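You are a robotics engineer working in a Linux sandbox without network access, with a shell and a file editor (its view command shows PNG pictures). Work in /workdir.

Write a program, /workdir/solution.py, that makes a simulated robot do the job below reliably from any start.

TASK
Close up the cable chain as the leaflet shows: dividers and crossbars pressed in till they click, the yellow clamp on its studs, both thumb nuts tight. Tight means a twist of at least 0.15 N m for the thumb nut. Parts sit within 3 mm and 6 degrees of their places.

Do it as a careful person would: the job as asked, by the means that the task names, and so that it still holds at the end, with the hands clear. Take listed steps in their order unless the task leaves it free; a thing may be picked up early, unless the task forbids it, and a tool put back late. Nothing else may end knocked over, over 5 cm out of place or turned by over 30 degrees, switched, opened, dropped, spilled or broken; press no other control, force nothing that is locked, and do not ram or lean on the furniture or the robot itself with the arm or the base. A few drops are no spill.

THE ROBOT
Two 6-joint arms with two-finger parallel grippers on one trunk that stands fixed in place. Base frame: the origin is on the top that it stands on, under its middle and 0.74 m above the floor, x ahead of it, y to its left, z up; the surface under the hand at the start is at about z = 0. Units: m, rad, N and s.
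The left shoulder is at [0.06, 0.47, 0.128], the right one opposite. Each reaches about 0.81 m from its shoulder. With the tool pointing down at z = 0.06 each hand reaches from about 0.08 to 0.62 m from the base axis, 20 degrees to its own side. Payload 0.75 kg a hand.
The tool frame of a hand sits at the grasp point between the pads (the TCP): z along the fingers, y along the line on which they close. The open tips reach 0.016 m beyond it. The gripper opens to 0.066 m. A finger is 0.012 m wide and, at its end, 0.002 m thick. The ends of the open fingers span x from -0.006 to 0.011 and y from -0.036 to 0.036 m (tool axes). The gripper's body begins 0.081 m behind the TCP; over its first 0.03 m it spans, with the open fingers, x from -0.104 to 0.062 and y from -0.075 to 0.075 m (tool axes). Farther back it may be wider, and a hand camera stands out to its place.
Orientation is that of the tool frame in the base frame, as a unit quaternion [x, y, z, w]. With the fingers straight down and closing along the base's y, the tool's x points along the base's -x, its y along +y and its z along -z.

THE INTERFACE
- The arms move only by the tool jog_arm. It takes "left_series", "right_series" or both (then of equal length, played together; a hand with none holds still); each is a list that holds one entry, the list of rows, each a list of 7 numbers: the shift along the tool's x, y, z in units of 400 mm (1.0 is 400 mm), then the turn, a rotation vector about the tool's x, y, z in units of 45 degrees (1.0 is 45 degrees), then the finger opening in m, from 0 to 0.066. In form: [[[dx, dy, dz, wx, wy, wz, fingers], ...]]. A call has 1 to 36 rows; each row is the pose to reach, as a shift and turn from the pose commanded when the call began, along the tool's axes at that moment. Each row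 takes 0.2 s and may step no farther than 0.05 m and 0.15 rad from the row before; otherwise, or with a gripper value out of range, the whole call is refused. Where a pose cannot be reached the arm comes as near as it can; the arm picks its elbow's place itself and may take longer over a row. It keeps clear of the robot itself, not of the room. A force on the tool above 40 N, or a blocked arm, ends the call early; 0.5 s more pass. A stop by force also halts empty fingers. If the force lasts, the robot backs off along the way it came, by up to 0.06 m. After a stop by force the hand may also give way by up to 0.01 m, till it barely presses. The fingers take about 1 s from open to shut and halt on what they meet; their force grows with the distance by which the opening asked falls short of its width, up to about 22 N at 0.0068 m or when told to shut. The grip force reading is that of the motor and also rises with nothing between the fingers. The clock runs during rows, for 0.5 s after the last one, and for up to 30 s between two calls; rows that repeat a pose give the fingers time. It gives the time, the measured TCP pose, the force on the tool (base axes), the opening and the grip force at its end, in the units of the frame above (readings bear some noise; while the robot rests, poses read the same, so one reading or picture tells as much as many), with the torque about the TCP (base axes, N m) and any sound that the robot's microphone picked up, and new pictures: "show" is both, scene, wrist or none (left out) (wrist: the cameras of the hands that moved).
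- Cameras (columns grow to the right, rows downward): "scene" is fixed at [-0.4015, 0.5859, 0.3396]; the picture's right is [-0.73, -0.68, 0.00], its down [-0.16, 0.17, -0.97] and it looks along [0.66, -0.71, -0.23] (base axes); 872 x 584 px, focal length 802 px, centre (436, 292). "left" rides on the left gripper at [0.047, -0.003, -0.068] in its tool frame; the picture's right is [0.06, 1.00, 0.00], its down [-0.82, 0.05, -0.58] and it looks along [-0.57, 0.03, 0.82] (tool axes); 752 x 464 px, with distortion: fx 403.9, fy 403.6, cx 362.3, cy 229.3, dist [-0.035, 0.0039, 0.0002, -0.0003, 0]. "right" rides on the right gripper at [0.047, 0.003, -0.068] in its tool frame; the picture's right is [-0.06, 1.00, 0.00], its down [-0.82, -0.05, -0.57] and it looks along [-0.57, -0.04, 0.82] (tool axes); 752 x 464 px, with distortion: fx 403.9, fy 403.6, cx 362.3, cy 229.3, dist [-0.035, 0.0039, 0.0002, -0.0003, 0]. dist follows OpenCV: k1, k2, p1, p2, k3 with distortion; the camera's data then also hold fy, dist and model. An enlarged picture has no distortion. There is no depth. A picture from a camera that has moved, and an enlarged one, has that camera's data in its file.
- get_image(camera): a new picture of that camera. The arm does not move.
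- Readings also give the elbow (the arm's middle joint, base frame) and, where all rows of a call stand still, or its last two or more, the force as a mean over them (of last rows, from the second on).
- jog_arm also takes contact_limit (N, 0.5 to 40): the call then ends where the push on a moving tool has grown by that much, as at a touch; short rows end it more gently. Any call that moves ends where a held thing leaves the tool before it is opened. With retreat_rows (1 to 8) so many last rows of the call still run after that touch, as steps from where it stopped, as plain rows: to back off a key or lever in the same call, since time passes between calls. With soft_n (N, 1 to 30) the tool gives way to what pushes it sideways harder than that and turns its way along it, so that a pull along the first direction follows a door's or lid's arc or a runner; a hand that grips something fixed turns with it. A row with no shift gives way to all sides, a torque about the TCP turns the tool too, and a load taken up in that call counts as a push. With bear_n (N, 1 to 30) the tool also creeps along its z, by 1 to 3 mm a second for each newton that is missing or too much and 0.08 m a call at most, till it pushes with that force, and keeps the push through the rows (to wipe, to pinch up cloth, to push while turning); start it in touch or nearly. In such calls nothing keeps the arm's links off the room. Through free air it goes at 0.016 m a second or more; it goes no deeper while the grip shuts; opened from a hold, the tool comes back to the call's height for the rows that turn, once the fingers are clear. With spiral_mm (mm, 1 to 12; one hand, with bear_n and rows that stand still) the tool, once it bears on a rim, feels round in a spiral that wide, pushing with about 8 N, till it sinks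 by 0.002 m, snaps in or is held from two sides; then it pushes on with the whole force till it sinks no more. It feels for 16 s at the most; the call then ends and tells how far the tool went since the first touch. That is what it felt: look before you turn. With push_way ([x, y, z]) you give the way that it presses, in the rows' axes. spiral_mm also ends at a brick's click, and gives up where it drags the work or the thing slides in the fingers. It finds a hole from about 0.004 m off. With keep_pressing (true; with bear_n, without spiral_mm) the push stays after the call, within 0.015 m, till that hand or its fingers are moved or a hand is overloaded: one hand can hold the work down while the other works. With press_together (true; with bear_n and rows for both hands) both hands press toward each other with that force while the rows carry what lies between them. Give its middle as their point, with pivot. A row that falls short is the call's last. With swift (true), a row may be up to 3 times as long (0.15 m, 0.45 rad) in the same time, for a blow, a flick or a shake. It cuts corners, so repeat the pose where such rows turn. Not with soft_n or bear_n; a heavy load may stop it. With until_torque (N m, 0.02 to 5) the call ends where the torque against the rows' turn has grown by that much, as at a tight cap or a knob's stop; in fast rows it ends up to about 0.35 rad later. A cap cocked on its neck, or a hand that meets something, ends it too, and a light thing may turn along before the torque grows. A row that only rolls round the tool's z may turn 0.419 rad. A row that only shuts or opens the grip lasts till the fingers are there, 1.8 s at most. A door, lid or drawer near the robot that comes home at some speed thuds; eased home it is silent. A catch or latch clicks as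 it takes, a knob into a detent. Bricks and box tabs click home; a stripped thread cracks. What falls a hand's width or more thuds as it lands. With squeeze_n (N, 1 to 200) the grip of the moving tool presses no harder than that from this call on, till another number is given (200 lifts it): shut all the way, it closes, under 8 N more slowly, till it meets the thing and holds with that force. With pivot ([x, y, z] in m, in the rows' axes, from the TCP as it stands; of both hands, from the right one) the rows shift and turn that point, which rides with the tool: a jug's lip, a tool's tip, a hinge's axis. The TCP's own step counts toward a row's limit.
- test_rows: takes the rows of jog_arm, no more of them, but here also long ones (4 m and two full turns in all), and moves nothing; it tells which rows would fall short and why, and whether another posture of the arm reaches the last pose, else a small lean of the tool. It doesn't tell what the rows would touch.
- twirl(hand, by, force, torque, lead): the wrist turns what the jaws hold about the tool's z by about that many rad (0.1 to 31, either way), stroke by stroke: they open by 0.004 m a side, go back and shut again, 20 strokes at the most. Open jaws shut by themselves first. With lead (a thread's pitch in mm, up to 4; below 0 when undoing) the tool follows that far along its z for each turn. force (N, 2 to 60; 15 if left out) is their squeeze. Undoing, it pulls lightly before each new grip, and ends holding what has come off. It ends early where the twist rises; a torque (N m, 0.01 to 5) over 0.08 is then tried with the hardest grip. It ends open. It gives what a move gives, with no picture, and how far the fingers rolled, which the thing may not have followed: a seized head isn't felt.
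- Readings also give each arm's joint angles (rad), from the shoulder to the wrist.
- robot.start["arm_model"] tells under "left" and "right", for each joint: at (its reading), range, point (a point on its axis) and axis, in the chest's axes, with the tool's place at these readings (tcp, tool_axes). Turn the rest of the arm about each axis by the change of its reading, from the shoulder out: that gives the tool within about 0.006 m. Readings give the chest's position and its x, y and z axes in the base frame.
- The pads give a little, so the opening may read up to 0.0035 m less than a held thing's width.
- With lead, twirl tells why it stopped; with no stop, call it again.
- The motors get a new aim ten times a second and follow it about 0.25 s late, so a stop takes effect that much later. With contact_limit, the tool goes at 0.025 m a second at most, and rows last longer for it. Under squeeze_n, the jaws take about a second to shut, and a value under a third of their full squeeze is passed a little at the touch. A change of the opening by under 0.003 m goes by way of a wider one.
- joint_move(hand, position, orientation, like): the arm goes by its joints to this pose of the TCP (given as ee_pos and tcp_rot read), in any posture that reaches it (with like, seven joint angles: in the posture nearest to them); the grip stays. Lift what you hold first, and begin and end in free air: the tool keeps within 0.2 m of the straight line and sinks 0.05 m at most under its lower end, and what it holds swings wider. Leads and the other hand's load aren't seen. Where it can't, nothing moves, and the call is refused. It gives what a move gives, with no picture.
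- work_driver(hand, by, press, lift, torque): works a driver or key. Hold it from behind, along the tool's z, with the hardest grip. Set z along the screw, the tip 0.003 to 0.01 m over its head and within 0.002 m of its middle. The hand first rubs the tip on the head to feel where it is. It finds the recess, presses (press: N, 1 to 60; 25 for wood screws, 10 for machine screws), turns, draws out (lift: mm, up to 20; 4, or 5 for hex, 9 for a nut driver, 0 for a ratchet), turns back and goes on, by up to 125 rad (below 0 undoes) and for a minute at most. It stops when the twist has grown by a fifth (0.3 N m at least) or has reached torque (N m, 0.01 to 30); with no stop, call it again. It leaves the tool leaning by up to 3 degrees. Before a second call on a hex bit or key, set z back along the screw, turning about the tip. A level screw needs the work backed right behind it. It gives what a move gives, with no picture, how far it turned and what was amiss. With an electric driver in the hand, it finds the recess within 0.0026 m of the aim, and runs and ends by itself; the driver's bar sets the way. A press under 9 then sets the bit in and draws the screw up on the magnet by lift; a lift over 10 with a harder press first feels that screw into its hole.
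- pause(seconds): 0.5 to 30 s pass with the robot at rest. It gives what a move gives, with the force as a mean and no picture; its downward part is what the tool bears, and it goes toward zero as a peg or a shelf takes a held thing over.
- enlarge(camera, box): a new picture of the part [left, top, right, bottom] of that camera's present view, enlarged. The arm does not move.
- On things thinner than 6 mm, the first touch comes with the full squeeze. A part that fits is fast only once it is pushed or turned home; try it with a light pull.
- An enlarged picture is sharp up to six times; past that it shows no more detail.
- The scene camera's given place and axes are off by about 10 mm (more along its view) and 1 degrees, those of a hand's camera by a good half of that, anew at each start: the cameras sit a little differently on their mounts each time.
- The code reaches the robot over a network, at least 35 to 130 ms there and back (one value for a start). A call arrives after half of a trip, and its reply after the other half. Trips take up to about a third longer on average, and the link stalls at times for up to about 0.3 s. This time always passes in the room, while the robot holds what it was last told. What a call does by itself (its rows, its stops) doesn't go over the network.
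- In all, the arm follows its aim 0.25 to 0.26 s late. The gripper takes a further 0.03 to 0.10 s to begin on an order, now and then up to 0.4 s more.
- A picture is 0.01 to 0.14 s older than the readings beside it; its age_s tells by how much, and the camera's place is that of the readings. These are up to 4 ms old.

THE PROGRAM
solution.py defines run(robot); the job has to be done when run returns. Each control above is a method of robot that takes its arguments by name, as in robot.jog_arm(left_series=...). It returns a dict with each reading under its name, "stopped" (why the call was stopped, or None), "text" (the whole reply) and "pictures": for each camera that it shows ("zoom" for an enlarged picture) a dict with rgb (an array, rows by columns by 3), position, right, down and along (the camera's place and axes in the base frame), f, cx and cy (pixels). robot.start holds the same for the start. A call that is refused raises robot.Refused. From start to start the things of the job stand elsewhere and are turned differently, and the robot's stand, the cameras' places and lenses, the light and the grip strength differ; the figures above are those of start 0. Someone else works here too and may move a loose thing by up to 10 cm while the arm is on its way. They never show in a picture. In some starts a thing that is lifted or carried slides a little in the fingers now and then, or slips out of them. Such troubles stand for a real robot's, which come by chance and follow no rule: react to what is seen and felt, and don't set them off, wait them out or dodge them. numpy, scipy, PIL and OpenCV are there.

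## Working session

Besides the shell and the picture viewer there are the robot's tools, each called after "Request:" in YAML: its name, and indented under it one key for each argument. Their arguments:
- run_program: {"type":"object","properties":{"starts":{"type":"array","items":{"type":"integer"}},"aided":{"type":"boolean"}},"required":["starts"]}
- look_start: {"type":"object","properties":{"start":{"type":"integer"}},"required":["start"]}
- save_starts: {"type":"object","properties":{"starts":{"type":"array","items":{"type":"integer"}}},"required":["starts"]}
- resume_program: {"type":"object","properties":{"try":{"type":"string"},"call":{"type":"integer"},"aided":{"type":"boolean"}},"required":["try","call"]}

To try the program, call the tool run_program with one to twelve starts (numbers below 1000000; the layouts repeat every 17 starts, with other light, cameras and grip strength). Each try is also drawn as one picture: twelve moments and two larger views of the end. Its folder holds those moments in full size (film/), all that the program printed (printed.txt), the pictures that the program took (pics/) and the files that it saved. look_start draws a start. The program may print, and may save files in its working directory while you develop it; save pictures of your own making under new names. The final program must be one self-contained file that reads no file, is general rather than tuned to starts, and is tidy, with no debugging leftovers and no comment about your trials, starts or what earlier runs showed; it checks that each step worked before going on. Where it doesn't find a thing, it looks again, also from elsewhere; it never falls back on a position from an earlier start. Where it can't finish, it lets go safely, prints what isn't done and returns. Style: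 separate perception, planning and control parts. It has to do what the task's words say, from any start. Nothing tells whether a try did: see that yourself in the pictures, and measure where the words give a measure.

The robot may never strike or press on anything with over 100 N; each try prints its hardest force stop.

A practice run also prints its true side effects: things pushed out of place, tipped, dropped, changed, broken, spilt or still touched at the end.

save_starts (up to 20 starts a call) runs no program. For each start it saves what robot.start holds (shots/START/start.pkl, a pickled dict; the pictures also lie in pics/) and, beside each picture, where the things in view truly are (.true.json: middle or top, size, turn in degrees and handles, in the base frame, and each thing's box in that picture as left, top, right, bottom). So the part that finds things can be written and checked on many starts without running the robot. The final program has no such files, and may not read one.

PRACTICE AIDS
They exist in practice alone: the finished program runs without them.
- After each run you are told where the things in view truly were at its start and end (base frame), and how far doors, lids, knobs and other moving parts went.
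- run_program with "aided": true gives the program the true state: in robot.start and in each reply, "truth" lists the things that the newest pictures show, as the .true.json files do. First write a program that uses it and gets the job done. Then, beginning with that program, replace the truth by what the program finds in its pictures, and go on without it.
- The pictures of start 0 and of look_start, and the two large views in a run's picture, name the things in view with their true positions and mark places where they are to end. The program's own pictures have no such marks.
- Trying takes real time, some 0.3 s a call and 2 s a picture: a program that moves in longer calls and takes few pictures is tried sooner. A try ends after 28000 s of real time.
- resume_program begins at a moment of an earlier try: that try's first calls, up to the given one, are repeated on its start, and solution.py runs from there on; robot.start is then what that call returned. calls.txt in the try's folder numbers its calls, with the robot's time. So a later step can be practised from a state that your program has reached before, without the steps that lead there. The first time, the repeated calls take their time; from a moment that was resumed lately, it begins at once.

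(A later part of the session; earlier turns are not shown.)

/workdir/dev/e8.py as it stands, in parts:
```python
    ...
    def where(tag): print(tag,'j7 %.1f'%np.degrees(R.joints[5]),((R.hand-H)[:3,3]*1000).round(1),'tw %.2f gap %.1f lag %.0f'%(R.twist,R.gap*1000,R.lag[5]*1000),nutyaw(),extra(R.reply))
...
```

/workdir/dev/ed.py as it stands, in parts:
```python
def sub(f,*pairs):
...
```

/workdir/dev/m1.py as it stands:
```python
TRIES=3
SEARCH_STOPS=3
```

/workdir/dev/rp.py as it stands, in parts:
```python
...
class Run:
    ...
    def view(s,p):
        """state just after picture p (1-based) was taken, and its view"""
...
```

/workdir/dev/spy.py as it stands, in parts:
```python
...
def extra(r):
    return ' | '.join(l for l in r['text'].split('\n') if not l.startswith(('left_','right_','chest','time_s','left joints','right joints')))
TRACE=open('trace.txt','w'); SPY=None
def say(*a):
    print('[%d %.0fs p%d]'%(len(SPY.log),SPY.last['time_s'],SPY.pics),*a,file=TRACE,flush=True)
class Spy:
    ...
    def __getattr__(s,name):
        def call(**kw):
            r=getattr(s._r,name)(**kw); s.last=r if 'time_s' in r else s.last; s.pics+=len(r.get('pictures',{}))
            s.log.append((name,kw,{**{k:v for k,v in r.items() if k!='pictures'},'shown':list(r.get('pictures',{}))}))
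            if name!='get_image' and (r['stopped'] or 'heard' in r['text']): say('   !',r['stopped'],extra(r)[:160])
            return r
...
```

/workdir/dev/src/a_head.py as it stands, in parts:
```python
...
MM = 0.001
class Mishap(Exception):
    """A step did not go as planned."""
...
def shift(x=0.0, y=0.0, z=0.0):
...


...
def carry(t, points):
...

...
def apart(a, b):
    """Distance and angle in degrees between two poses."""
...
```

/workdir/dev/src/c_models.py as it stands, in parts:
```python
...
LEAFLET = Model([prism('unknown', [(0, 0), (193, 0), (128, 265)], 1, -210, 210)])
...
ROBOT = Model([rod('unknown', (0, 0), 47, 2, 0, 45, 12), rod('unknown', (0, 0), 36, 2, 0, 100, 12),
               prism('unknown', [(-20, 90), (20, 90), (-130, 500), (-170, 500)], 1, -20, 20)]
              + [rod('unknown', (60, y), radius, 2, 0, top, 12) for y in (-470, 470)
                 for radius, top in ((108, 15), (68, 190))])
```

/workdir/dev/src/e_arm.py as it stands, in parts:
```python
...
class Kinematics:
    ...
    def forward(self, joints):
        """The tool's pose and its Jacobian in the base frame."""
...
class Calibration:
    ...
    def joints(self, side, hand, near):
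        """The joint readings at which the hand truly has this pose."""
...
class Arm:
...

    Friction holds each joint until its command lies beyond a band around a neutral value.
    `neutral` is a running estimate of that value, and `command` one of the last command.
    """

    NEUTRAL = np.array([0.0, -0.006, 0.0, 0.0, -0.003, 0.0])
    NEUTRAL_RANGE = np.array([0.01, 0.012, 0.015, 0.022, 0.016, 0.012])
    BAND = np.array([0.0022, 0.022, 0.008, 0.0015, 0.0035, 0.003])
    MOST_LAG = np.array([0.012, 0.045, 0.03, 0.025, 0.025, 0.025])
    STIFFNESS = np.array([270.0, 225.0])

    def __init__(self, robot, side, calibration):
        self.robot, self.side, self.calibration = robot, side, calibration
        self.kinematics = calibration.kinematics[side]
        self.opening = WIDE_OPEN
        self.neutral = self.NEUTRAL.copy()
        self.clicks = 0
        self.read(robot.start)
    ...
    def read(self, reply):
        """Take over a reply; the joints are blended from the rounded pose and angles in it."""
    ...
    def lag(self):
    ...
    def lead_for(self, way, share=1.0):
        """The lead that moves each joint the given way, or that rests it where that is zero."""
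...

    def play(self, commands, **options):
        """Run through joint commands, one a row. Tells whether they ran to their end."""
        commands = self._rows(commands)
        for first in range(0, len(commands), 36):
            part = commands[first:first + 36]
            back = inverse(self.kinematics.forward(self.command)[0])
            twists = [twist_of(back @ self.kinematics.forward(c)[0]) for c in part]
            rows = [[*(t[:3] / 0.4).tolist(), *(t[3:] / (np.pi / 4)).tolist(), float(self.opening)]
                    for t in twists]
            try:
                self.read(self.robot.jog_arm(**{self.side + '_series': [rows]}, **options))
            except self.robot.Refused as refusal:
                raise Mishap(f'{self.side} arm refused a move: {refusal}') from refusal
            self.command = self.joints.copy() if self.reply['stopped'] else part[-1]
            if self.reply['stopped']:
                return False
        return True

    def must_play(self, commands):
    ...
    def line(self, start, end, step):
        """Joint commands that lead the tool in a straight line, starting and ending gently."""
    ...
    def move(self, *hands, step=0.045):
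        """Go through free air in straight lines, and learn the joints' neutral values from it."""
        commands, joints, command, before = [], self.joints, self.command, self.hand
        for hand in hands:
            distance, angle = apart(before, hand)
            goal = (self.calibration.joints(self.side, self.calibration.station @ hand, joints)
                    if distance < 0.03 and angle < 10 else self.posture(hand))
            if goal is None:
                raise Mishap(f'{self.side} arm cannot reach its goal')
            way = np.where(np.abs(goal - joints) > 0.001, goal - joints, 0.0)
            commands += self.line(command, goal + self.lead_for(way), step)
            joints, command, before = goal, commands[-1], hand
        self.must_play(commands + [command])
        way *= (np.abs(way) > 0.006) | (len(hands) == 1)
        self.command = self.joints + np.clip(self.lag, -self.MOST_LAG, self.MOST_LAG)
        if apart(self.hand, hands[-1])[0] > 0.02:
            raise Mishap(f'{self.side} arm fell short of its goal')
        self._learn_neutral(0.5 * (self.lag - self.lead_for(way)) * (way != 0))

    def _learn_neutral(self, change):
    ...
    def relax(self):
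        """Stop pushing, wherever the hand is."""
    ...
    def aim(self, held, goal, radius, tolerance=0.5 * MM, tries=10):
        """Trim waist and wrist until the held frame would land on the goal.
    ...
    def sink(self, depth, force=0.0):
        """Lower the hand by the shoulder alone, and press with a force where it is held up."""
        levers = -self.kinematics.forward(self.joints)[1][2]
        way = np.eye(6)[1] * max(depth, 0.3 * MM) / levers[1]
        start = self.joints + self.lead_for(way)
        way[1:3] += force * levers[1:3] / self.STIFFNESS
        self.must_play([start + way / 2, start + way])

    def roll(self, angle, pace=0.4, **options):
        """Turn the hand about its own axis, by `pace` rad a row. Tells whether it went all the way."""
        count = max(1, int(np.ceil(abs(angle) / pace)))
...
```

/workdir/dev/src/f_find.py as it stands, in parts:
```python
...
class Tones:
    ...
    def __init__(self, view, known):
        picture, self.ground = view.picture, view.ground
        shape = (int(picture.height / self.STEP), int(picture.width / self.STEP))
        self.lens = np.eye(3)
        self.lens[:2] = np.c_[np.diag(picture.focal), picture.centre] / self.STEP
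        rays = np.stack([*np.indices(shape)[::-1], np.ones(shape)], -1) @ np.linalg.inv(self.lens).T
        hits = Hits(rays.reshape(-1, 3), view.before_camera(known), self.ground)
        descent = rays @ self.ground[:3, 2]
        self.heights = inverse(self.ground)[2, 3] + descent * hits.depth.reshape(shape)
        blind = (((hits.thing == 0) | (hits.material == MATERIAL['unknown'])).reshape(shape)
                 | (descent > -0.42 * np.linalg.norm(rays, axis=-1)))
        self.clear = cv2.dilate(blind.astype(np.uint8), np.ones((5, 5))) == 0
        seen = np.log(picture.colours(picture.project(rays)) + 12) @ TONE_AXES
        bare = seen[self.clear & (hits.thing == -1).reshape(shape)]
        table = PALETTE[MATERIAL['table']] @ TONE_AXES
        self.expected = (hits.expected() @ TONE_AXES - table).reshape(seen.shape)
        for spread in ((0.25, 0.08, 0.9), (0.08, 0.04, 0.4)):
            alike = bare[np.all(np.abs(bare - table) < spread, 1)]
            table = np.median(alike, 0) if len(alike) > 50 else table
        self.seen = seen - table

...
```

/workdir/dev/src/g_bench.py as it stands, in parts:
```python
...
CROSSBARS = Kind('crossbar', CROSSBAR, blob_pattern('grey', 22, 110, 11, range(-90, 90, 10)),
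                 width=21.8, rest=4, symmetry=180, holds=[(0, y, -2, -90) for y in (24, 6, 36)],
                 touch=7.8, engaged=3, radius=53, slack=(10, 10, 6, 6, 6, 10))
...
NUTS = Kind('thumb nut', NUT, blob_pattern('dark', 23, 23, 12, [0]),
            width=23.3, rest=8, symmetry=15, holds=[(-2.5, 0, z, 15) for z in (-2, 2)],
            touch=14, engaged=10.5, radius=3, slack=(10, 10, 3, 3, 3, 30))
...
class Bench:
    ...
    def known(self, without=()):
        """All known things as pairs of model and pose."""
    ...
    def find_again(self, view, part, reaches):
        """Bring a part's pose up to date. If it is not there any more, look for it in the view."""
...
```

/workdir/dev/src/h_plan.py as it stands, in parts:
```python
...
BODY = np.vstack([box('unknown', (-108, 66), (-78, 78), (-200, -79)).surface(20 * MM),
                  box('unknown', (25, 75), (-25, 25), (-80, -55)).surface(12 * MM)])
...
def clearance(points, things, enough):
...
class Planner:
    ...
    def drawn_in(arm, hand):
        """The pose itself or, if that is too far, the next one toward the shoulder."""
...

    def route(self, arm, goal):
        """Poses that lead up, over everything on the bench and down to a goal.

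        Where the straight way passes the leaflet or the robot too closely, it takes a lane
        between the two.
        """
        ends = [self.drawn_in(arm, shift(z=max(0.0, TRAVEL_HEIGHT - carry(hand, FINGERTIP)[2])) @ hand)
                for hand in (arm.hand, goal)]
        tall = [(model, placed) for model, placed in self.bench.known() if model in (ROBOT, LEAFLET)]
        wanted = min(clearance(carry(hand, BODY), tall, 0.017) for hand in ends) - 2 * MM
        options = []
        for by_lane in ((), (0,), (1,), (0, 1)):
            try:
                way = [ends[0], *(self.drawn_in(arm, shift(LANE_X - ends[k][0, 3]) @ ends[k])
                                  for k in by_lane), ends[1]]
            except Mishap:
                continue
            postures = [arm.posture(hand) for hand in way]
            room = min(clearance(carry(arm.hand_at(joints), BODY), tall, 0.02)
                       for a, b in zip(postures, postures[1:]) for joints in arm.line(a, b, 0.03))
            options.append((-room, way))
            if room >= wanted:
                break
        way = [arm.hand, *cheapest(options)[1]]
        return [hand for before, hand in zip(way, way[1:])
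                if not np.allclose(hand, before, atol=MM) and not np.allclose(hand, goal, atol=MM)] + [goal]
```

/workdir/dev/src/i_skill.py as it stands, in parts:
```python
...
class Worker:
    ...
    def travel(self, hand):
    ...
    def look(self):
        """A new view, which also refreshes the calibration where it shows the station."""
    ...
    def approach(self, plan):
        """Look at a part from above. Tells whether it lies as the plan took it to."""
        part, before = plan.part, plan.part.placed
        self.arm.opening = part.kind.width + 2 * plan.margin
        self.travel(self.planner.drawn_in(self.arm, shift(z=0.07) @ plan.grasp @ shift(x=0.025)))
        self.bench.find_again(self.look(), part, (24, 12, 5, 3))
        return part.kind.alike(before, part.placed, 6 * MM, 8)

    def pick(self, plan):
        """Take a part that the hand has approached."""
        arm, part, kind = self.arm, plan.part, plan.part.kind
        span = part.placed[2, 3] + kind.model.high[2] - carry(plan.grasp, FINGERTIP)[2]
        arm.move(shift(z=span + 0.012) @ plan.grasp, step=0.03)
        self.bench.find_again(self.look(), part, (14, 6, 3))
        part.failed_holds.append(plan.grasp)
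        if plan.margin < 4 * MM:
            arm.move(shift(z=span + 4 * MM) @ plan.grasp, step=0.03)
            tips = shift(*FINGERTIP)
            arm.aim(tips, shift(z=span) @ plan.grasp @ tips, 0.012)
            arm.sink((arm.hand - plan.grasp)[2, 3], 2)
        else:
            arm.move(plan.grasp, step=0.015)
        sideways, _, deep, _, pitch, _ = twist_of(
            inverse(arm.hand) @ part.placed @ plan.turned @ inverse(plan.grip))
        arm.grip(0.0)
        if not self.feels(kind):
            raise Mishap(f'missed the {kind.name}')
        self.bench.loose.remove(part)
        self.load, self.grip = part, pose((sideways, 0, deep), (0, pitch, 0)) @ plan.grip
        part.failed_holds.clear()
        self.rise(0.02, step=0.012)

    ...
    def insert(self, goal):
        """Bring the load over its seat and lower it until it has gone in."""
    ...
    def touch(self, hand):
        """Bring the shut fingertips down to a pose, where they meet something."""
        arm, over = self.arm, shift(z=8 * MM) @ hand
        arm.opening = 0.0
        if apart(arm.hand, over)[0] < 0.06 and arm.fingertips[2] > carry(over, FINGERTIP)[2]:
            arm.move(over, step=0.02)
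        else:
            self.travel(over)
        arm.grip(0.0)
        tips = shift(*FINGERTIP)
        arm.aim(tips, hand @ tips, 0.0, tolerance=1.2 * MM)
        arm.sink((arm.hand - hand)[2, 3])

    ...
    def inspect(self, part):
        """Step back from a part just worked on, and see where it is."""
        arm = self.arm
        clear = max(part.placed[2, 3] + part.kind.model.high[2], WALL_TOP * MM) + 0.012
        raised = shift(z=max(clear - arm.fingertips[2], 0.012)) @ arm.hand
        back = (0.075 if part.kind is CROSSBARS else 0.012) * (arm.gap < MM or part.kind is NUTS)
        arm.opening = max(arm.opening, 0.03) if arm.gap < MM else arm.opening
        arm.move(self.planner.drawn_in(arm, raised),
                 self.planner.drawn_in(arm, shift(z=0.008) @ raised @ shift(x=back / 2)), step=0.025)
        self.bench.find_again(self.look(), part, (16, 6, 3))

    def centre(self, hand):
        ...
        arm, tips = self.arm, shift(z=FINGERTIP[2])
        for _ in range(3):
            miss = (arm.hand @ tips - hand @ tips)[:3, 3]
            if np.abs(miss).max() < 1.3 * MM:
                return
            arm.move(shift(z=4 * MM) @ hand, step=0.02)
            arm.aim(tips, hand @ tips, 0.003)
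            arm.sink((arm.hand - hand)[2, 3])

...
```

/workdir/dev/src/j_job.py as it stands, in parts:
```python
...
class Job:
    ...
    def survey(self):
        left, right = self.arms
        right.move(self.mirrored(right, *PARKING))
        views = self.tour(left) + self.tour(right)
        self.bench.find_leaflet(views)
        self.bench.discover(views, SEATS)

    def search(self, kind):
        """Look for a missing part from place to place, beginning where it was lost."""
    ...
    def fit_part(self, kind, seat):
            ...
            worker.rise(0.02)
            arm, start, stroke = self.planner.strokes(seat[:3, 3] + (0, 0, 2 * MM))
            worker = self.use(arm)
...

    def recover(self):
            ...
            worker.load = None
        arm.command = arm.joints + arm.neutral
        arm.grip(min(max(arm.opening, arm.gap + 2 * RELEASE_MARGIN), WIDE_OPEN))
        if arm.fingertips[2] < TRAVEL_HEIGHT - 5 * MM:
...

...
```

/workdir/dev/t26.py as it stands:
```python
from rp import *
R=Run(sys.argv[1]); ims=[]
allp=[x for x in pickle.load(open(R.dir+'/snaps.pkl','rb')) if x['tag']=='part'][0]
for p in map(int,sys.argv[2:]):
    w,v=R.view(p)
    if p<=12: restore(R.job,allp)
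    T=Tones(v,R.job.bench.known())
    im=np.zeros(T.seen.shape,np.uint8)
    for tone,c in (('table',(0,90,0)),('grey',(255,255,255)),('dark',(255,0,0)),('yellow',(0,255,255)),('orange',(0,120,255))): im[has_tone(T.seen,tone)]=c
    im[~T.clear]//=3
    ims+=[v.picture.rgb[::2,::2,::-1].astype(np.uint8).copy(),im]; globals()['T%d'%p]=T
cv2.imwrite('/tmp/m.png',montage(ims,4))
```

```bash
cd /workdir/runs; grep -v "sink\|aim" 034_start137/trace.txt | cut -c1-200
```

```text
[2 6s p0] A lag [  9.9 -11.   -0.3  -8.9  -0.4  15.5] neutral [ 6.1  2.5 -4.1 -5.2  0.1  6.2] err [-1.2  0.8 -4.3  0.8  0.9  0.2]
[3 11s p0] A lag [  7.7  18.5 -18.9 -14.1   7.9   3. ] neutral [ 8.  -0.5 -7.5 -8.9  2.2  6.1] err [-1.7 -0.   3.7  0.4  0.5 -0.1]
[4 14s p0] A lag [  0.4  18.3 -13.7   8.3   0.6   4. ] neutral [  3.1  -2.1 -14.6  -1.    3.2   3.6] err [-0.4  1.6  6.2 -1.3 -0.4 -0.3]
[5 17s p0] A lag [ 1.4 -8.3 -1.2 -9.3  8.  -4.6] neutral [  3.3   5.8 -11.9  -4.4   3.8   1. ] err [ 1.7 -1.5 -5.2 -0.7 -1.1 -0.5]
[6 20s p0] A lag [ -6.4  10.2  -8.4   3.2  -2.9 -15.3] neutral [ -2.6   6.  -14.1   0.2   2.2  -5.6] err [ 2.6 -4.7 -6.3 -1.3 -0.  -0.6]
[7 20s p0] A restate dj [ -1.6   5.6   0.2   1.3  -4.6 -10.9] lag [-4.8  4.6 -8.6  1.9  1.7 -4.4] dt 0.8 
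[9 29s p0] B lag [ -4.1 -27.2  -1.4   8.4  -1.    1.3] neutral [-1.  -5.6 -4.7  3.5 -0.2 -0.8] err [-1.9  0.4  2.6 -0.  -0.4 -0.1]
[10 34s p0] B lag [  0.8  -0.2 -16.1  -3.1   4.3  -1.5] neutral [  1.  -13.9  -6.4   0.9   0.3   0.3] err [-3.6  0.4  6.1  0.3  1.1  0. ]
[11 36s p0] B lag [  1.5   1.4 -19.8   4.6   1.1   8.1] neutral [  0.1   4.8 -15.    2.    2.4   2.7] err [ 6.1  6.4 -6.4  0.9 -0.6  0.6]
[12 40s p0] B lag [ -1.1 -28.7   0.   -7.8   1.7  -1.7] neutral [  0.6  -1.  -11.5  -2.2   0.3   2. ] err [-2.7  0.6  0.8  0.7 -0.1  0.1]
[13 42s p0] B lag [  0.6 -15.2 -10.5  -3.   -4.2  -5.5] neutral [ -0.5   2.9 -15.   -1.8  -0.2  -0.2] err [ 0.6 -2.3 -0.1 -0.   0.  -0.2]
[14 43s p0] B restate dj [ 0.1 -0.4 -0.3  0.1 -2.7 -0.1] lag [  0.6 -14.8 -10.2  -3.   -1.4  -5.4] dt 0.7 
[32 59s p0] C restate dj [ 0.   0.3 -0.7 -0.1 -0.1 -0.1] lag [  0.1   2.3 -13.9  -1.    1.3  -0.7] dt 0.7 
[34 68s p0] C lag [ -3.2 -28.   -0.5   7.8  -1.8   3.5] neutral [ -0.1  -1.5 -11.8   2.2   1.2   0.1] err [-0.3 -2.6  1.2  0.1 -0.5  0.1]
[35 72s p0] C lag [ -0.4  -4.1 -10.4  -3.1   0.9  -5.9] neutral [  0.9 -13.8  -7.1   0.3  -0.7  -1.4] err [-5.4 -0.2  5.1  0.2  1.1 -0.2]
[36 75s p0] C lag [ -2.2  -3.5 -11.1   8.9  -3.6  -1.2] neutral [ -1.8   2.3 -13.1   3.8  -0.4  -2.8] err [ 6.1  5.1 -7.   0.7 -0.9  0.4]
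[37 79s p0] C lag [  1.5 -31.4   3.6  -5.8   1.    1. ] neutral [ 1.  -3.5 -8.8 -0.2 -1.4  0.6] err [-1.9  1.8  0.8  0.6 -0.2  0.3]
[38 81s p0] C lag [  2.7 -13.4 -12.1  -5.    0.2  -8.4] neutral [  0.7   2.6 -14.4  -1.8   1.1  -2.4] err [ 0.4 -2.6  0.1 -0.2 -0.3 -0.3]
[39 82s p0] D restate dj [ 0.  -0.5  0.1 -0.  -0.2 -0.1] lag [  2.7 -12.8 -12.2  -5.    0.4  -8.3] dt 0.8 
```

```bash
cd /workdir/dev && python3 - <<'E'
from ed import sub
sub('f_find.py',"for spread in ((0.25, 0.08, 0.9), (0.08, 0.04, 0.4)):","for spread in ((0.9, 0.11, 1.2), (0.15, 0.05, 0.6), (0.08, 0.04, 0.4)):")
sub('e_arm.py',
"""    def play(self, commands, **options):
""","""    def _call(self, control, **arguments):
        try:
            self.read(control(**arguments))
        except self.robot.Refused as refusal:
            raise Mishap(f'{self.side} arm refused a move: {refusal}') from refusal

    def anchor(self):
        \"\"\"Rest the arm where it is by an absolute command, so that the command is known exactly.\"\"\"
        self.command = self.joints + self.neutral
        tool = self.kinematics.forward(self.command)[0]
        self._call(self.robot.joint_move, hand=self.side, position=tool[:3, 3].tolist(),
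                   orientation=Rotation.from_matrix(tool[:3, :3]).as_quat().tolist(),
                   like=np.insert(self.joints, 2, 0.0).tolist())

    def play(self, commands, **options):
""",
"""            try:
                self.read(self.robot.jog_arm(**{self.side + '_series': [rows]}, **options))
            except self.robot.Refused as refusal:
                raise Mishap(f'{self.side} arm refused a move: {refusal}') from refusal
            self.command = self.joints.copy() if self.reply['stopped'] else part[-1]
            if self.reply['stopped']:
                return False
""","""            self._call(self.robot.jog_arm, **{self.side + '_series': [rows]}, **options)
            self.command = self.joints.copy() if self.reply['stopped'] else part[-1]
            if self.reply['stopped']:
                return False
            if 'out of reach' in self.reply['text']:
                self.anchor()
                raise Mishap(f'{self.side} arm fell short of its goal')
""",
"""            way = np.where(np.abs(goal - joints) > 0.001, goal - joints, 0.0)
""","""            path = [joints, *self.line(joints, goal, step)]
            way = goal - path[-5:][0]
            way[np.abs(way) < 0.001] = 0.0
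""",
"""        way *= (np.abs(way) > 0.006) | (len(hands) == 1)
        self.command = self.joints + np.clip(self.lag, -self.MOST_LAG, self.MOST_LAG)
        if apart(self.hand, hands[-1])[0] > 0.02:
            raise Mishap(f'{self.side} arm fell short of its goal')
        self._learn_neutral(0.5 * (self.lag - self.lead_for(way)) * (way != 0))
""","""        if apart(self.hand, hands[-1])[0] > 0.025:
            raise Mishap(f'{self.side} arm is held up')
        way *= ((np.abs(way) > 0.006) | (len(hands) == 1)) & (distance < 0.1 and angle < 20)
        self._learn_neutral(0.5 * (self.lag - self.lead_for(way)) * (way != 0))
""",
"    MOST_LAG = np.array([0.012, 0.045, 0.03, 0.025, 0.025, 0.025])\n","",
"""        start = self.joints + self.lead_for(way)
        way[1:3] += force * levers[1:3] / self.STIFFNESS
        self.must_play([start + way / 2, start + way])
""","""        start = self.joints + self.lead_for(way)
        way[1:3] += force * levers[1:3] / self.STIFFNESS
        self.must_play([start + way / 2, start + way])
        overshoot = max(0.0, self.lead_for(way)[1] - self.lag[1])
        self._learn_neutral(-0.7 * overshoot * np.eye(6)[1])
""")
sub('i_skill.py',
"""        self.travel(self.planner.drawn_in(self.arm, shift(z=0.07) @ plan.grasp @ shift(x=0.025)))
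        self.bench.find_again(self.look(), part, (24, 12, 5, 3))
""","""        part.failed_holds.append(plan.grasp)
        self.travel(self.planner.viewpoint(self.arm, shift(z=0.07) @ plan.grasp, 0.025))
        part.failed_holds.pop()
        self.bench.find_again(self.look(), part, (24, 12, 5, 3))
""",
"""        arm.move(shift(z=span + 0.012) @ plan.grasp, step=0.03)
        self.bench.find_again(self.look(), part, (14, 6, 3))
        part.failed_holds.append(plan.grasp)
""","""        part.failed_holds.append(plan.grasp)
        arm.move(shift(z=span + 0.012) @ plan.grasp, step=0.03)
        self.bench.find_again(self.look(), part, (14, 6, 3))
""",
"""            arm.move(plan.grasp, step=0.015)
""","""            arm.move(shift(z=1 * MM) @ plan.grasp, step=0.015)
        if (arm.hand - plan.grasp)[2, 3] > 2 * MM:
            arm.sink((arm.hand - plan.grasp)[2, 3])
        arm.relax()
""",
"arm.aim(tips, hand @ tips, 0.0, tolerance=1.2 * MM)","arm.aim(tips, hand @ tips, 0.005, tolerance=1.2 * MM)",
"""            if np.abs(miss).max() < 1.3 * MM:
""","""            if np.linalg.norm(miss[:2]) < 1.6 * MM and abs(miss[2]) < 3.5 * MM:
""",
"""            arm.move(shift(z=4 * MM) @ hand, step=0.02)
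            arm.aim(tips, hand @ tips, 0.003)
""","""            arm.move(shift(z=4 * MM) @ hand, step=0.02)
            arm.aim(tips, hand @ tips, 0.003, tolerance=0.7 * MM)
""",
"""        back = (0.075 if part.kind is CROSSBARS else 0.012) * (arm.gap < MM or part.kind is NUTS)
""","""        back = (0.035 if part.kind is CROSSBARS else 0.006) * (arm.gap < MM or part.kind is NUTS)
""",
"""                 self.planner.drawn_in(arm, shift(z=0.008) @ raised @ shift(x=back / 2)), step=0.025)
""","""                 self.planner.viewpoint(arm, shift(z=0.008) @ raised, back), step=0.025)
""")
sub('h_plan.py',
"""    def route(self, arm, goal):
""","""    def tall_things(self):
        return [(model, placed) for model, placed in self.bench.known() if model in (ROBOT, LEAFLET)]

    def viewpoint(self, arm, hand, back):
        \"\"\"A pose drawn back toward the camera's side as far as there is room, for a better view.\"\"\"
        hands = [self.drawn_in(arm, hand @ shift(x=share * back)) for share in (1, 0.5, 0)]
        return max(hands, key=lambda hand: clearance(carry(hand, BODY), self.tall_things(), 5 * MM))

    def route(self, arm, goal):
""",
"""        tall = [(model, placed) for model, placed in self.bench.known() if model in (ROBOT, LEAFLET)]
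        wanted""","""        tall = self.tall_things()
        wanted""")
sub('j_job.py',
"""        left, right = self.arms
""","""        left, right = self.arms
        left.anchor()
        right.anchor()
""",
"""        arm.command = arm.joints + arm.neutral
""","""        arm.anchor()
""",
"seat[:3, 3] + (0, 0, 2 * MM))","seat[:3, 3] + (0, 0, 0.5 * MM))")
s=open('spy.py').read()
s=s.replace("            r=getattr(s._r,name)(**kw);","            if s.last['time_s']>LIMIT: raise TimeoutError\n            r=getattr(s._r,name)(**kw);").replace("SPY=None\n","SPY=None; LIMIT=1300\n")
s=s.replace("(r['stopped'] or 'heard' in r['text']): say('   !',r['stopped'],extra(r)[:160])","(r['stopped'] or 'heard' in r['text'] or 'reach' in r['text']): say('   !',(r['stopped'] or '')[:90],extra(r)[:160] if not r['stopped'] else r.get('heard'))")
s=s.replace("if not l.startswith(('left_','right_',","if not l.startswith(('left_','right_','stopped',")
open('spy.py','w').write(s)
open('ev.py','w').write('''import glob,sys,re
for d in sorted(glob.glob('/workdir/runs/'+sys.argv[1]+'*/')):
    L=open(d+'trace.txt').read().split('\\n'); n=int(d[:-1].split('start')[-1]); cur=''; out=[]; ts=[]
    for l in L:
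        if '=====' in l:
            k=l.split('===== ')[1][:3]
            if k!=cur[:3]: ts.append(k+'@'+l.split()[1])
            cur=k+l.split('[')[-1][:-1].replace(' ','')
        if re.search('MISHAP|SEARCH|pop|thud|crack|left the tool|force on|reach|Error|blocked',l): out.append('    '+cur[:14]+' '+re.sub(' +',' ',l)[:150])
        if 'survey' in l: ts.append('missing'+l.split('] [')[1].split(']')[0] if '] [' in l else '')
    print(d.split('/')[-2],'L%d'%(n%17),*ts,'end',[l for l in L if l.startswith('[')][-1].split()[1],open(d+'printed.txt').read().strip().split('\\n')[-2][:60]); 
    for o in out[:int(sys.argv[2]) if len(sys.argv)>2 else 8]: print(o)
''')
E
python3 t26.py 033_start141 1 3; printf 'TRIES=3\nSEARCH_STOPS=6\n' > m1.py; python3 build.py spy.py m1.py; python3 ev.py 033 2
```

```text
built 2024
033_start137 L1 missing0, 0, 0, 1 div@61s cro@260s end 309s CRASH LinAlgError('Singular matrix')
    cro0.90.50.  raise LinAlgError("Singular matrix")
    cro0.90.50. numpy.linalg.LinAlgError: Singular matrix
033_start138 L2 missing0, 0, 0, 0 div@61s cro@234s end 371s CRASH LinAlgError('Singular matrix')
    cro0.-90.50.  raise LinAlgError("Singular matrix")
    cro0.-90.50. numpy.linalg.LinAlgError: Singular matrix
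033_start141 L5 missing0, 5, 0, 1 div@62s cro@251s end 751s Not fitted: 5 crossbar(s), 1 clamp(s), 2 thumb nut(s).
    cro0.90.50. [167 251s p43] SEARCH crossbar [ 85. -80. 0.]
    cro0.90.50. [181 282s p49] MISHAP a crossbar was not found
033_start142 L6 missing0, 0, 0, 0 div@62s cro@248s cla@488s thu@538s end 1024s The cable chain is closed up.
    cro0.-90.50. [226 337s p59] MISHAP left arm fell short of its goal
    cro0.-90.50. [249 376s p64] MISHAP missed the crossbar
033_start145 L9 missing0, 0, 0, 0 div@61s cro@257s end 308s CRASH LinAlgError('Singular matrix')
    cro0.30.50.  raise LinAlgError("Singular matrix")
    cro0.30.50. numpy.linalg.LinAlgError: Singular matrix
033_start147 L11 missing0, 0, 0, 0 div@63s cro@244s end 272s CRASH LinAlgError('Singular matrix')
    cro0.90.50.  raise LinAlgError("Singular matrix")
    cro0.90.50. numpy.linalg.LinAlgError: Singular matrix
```

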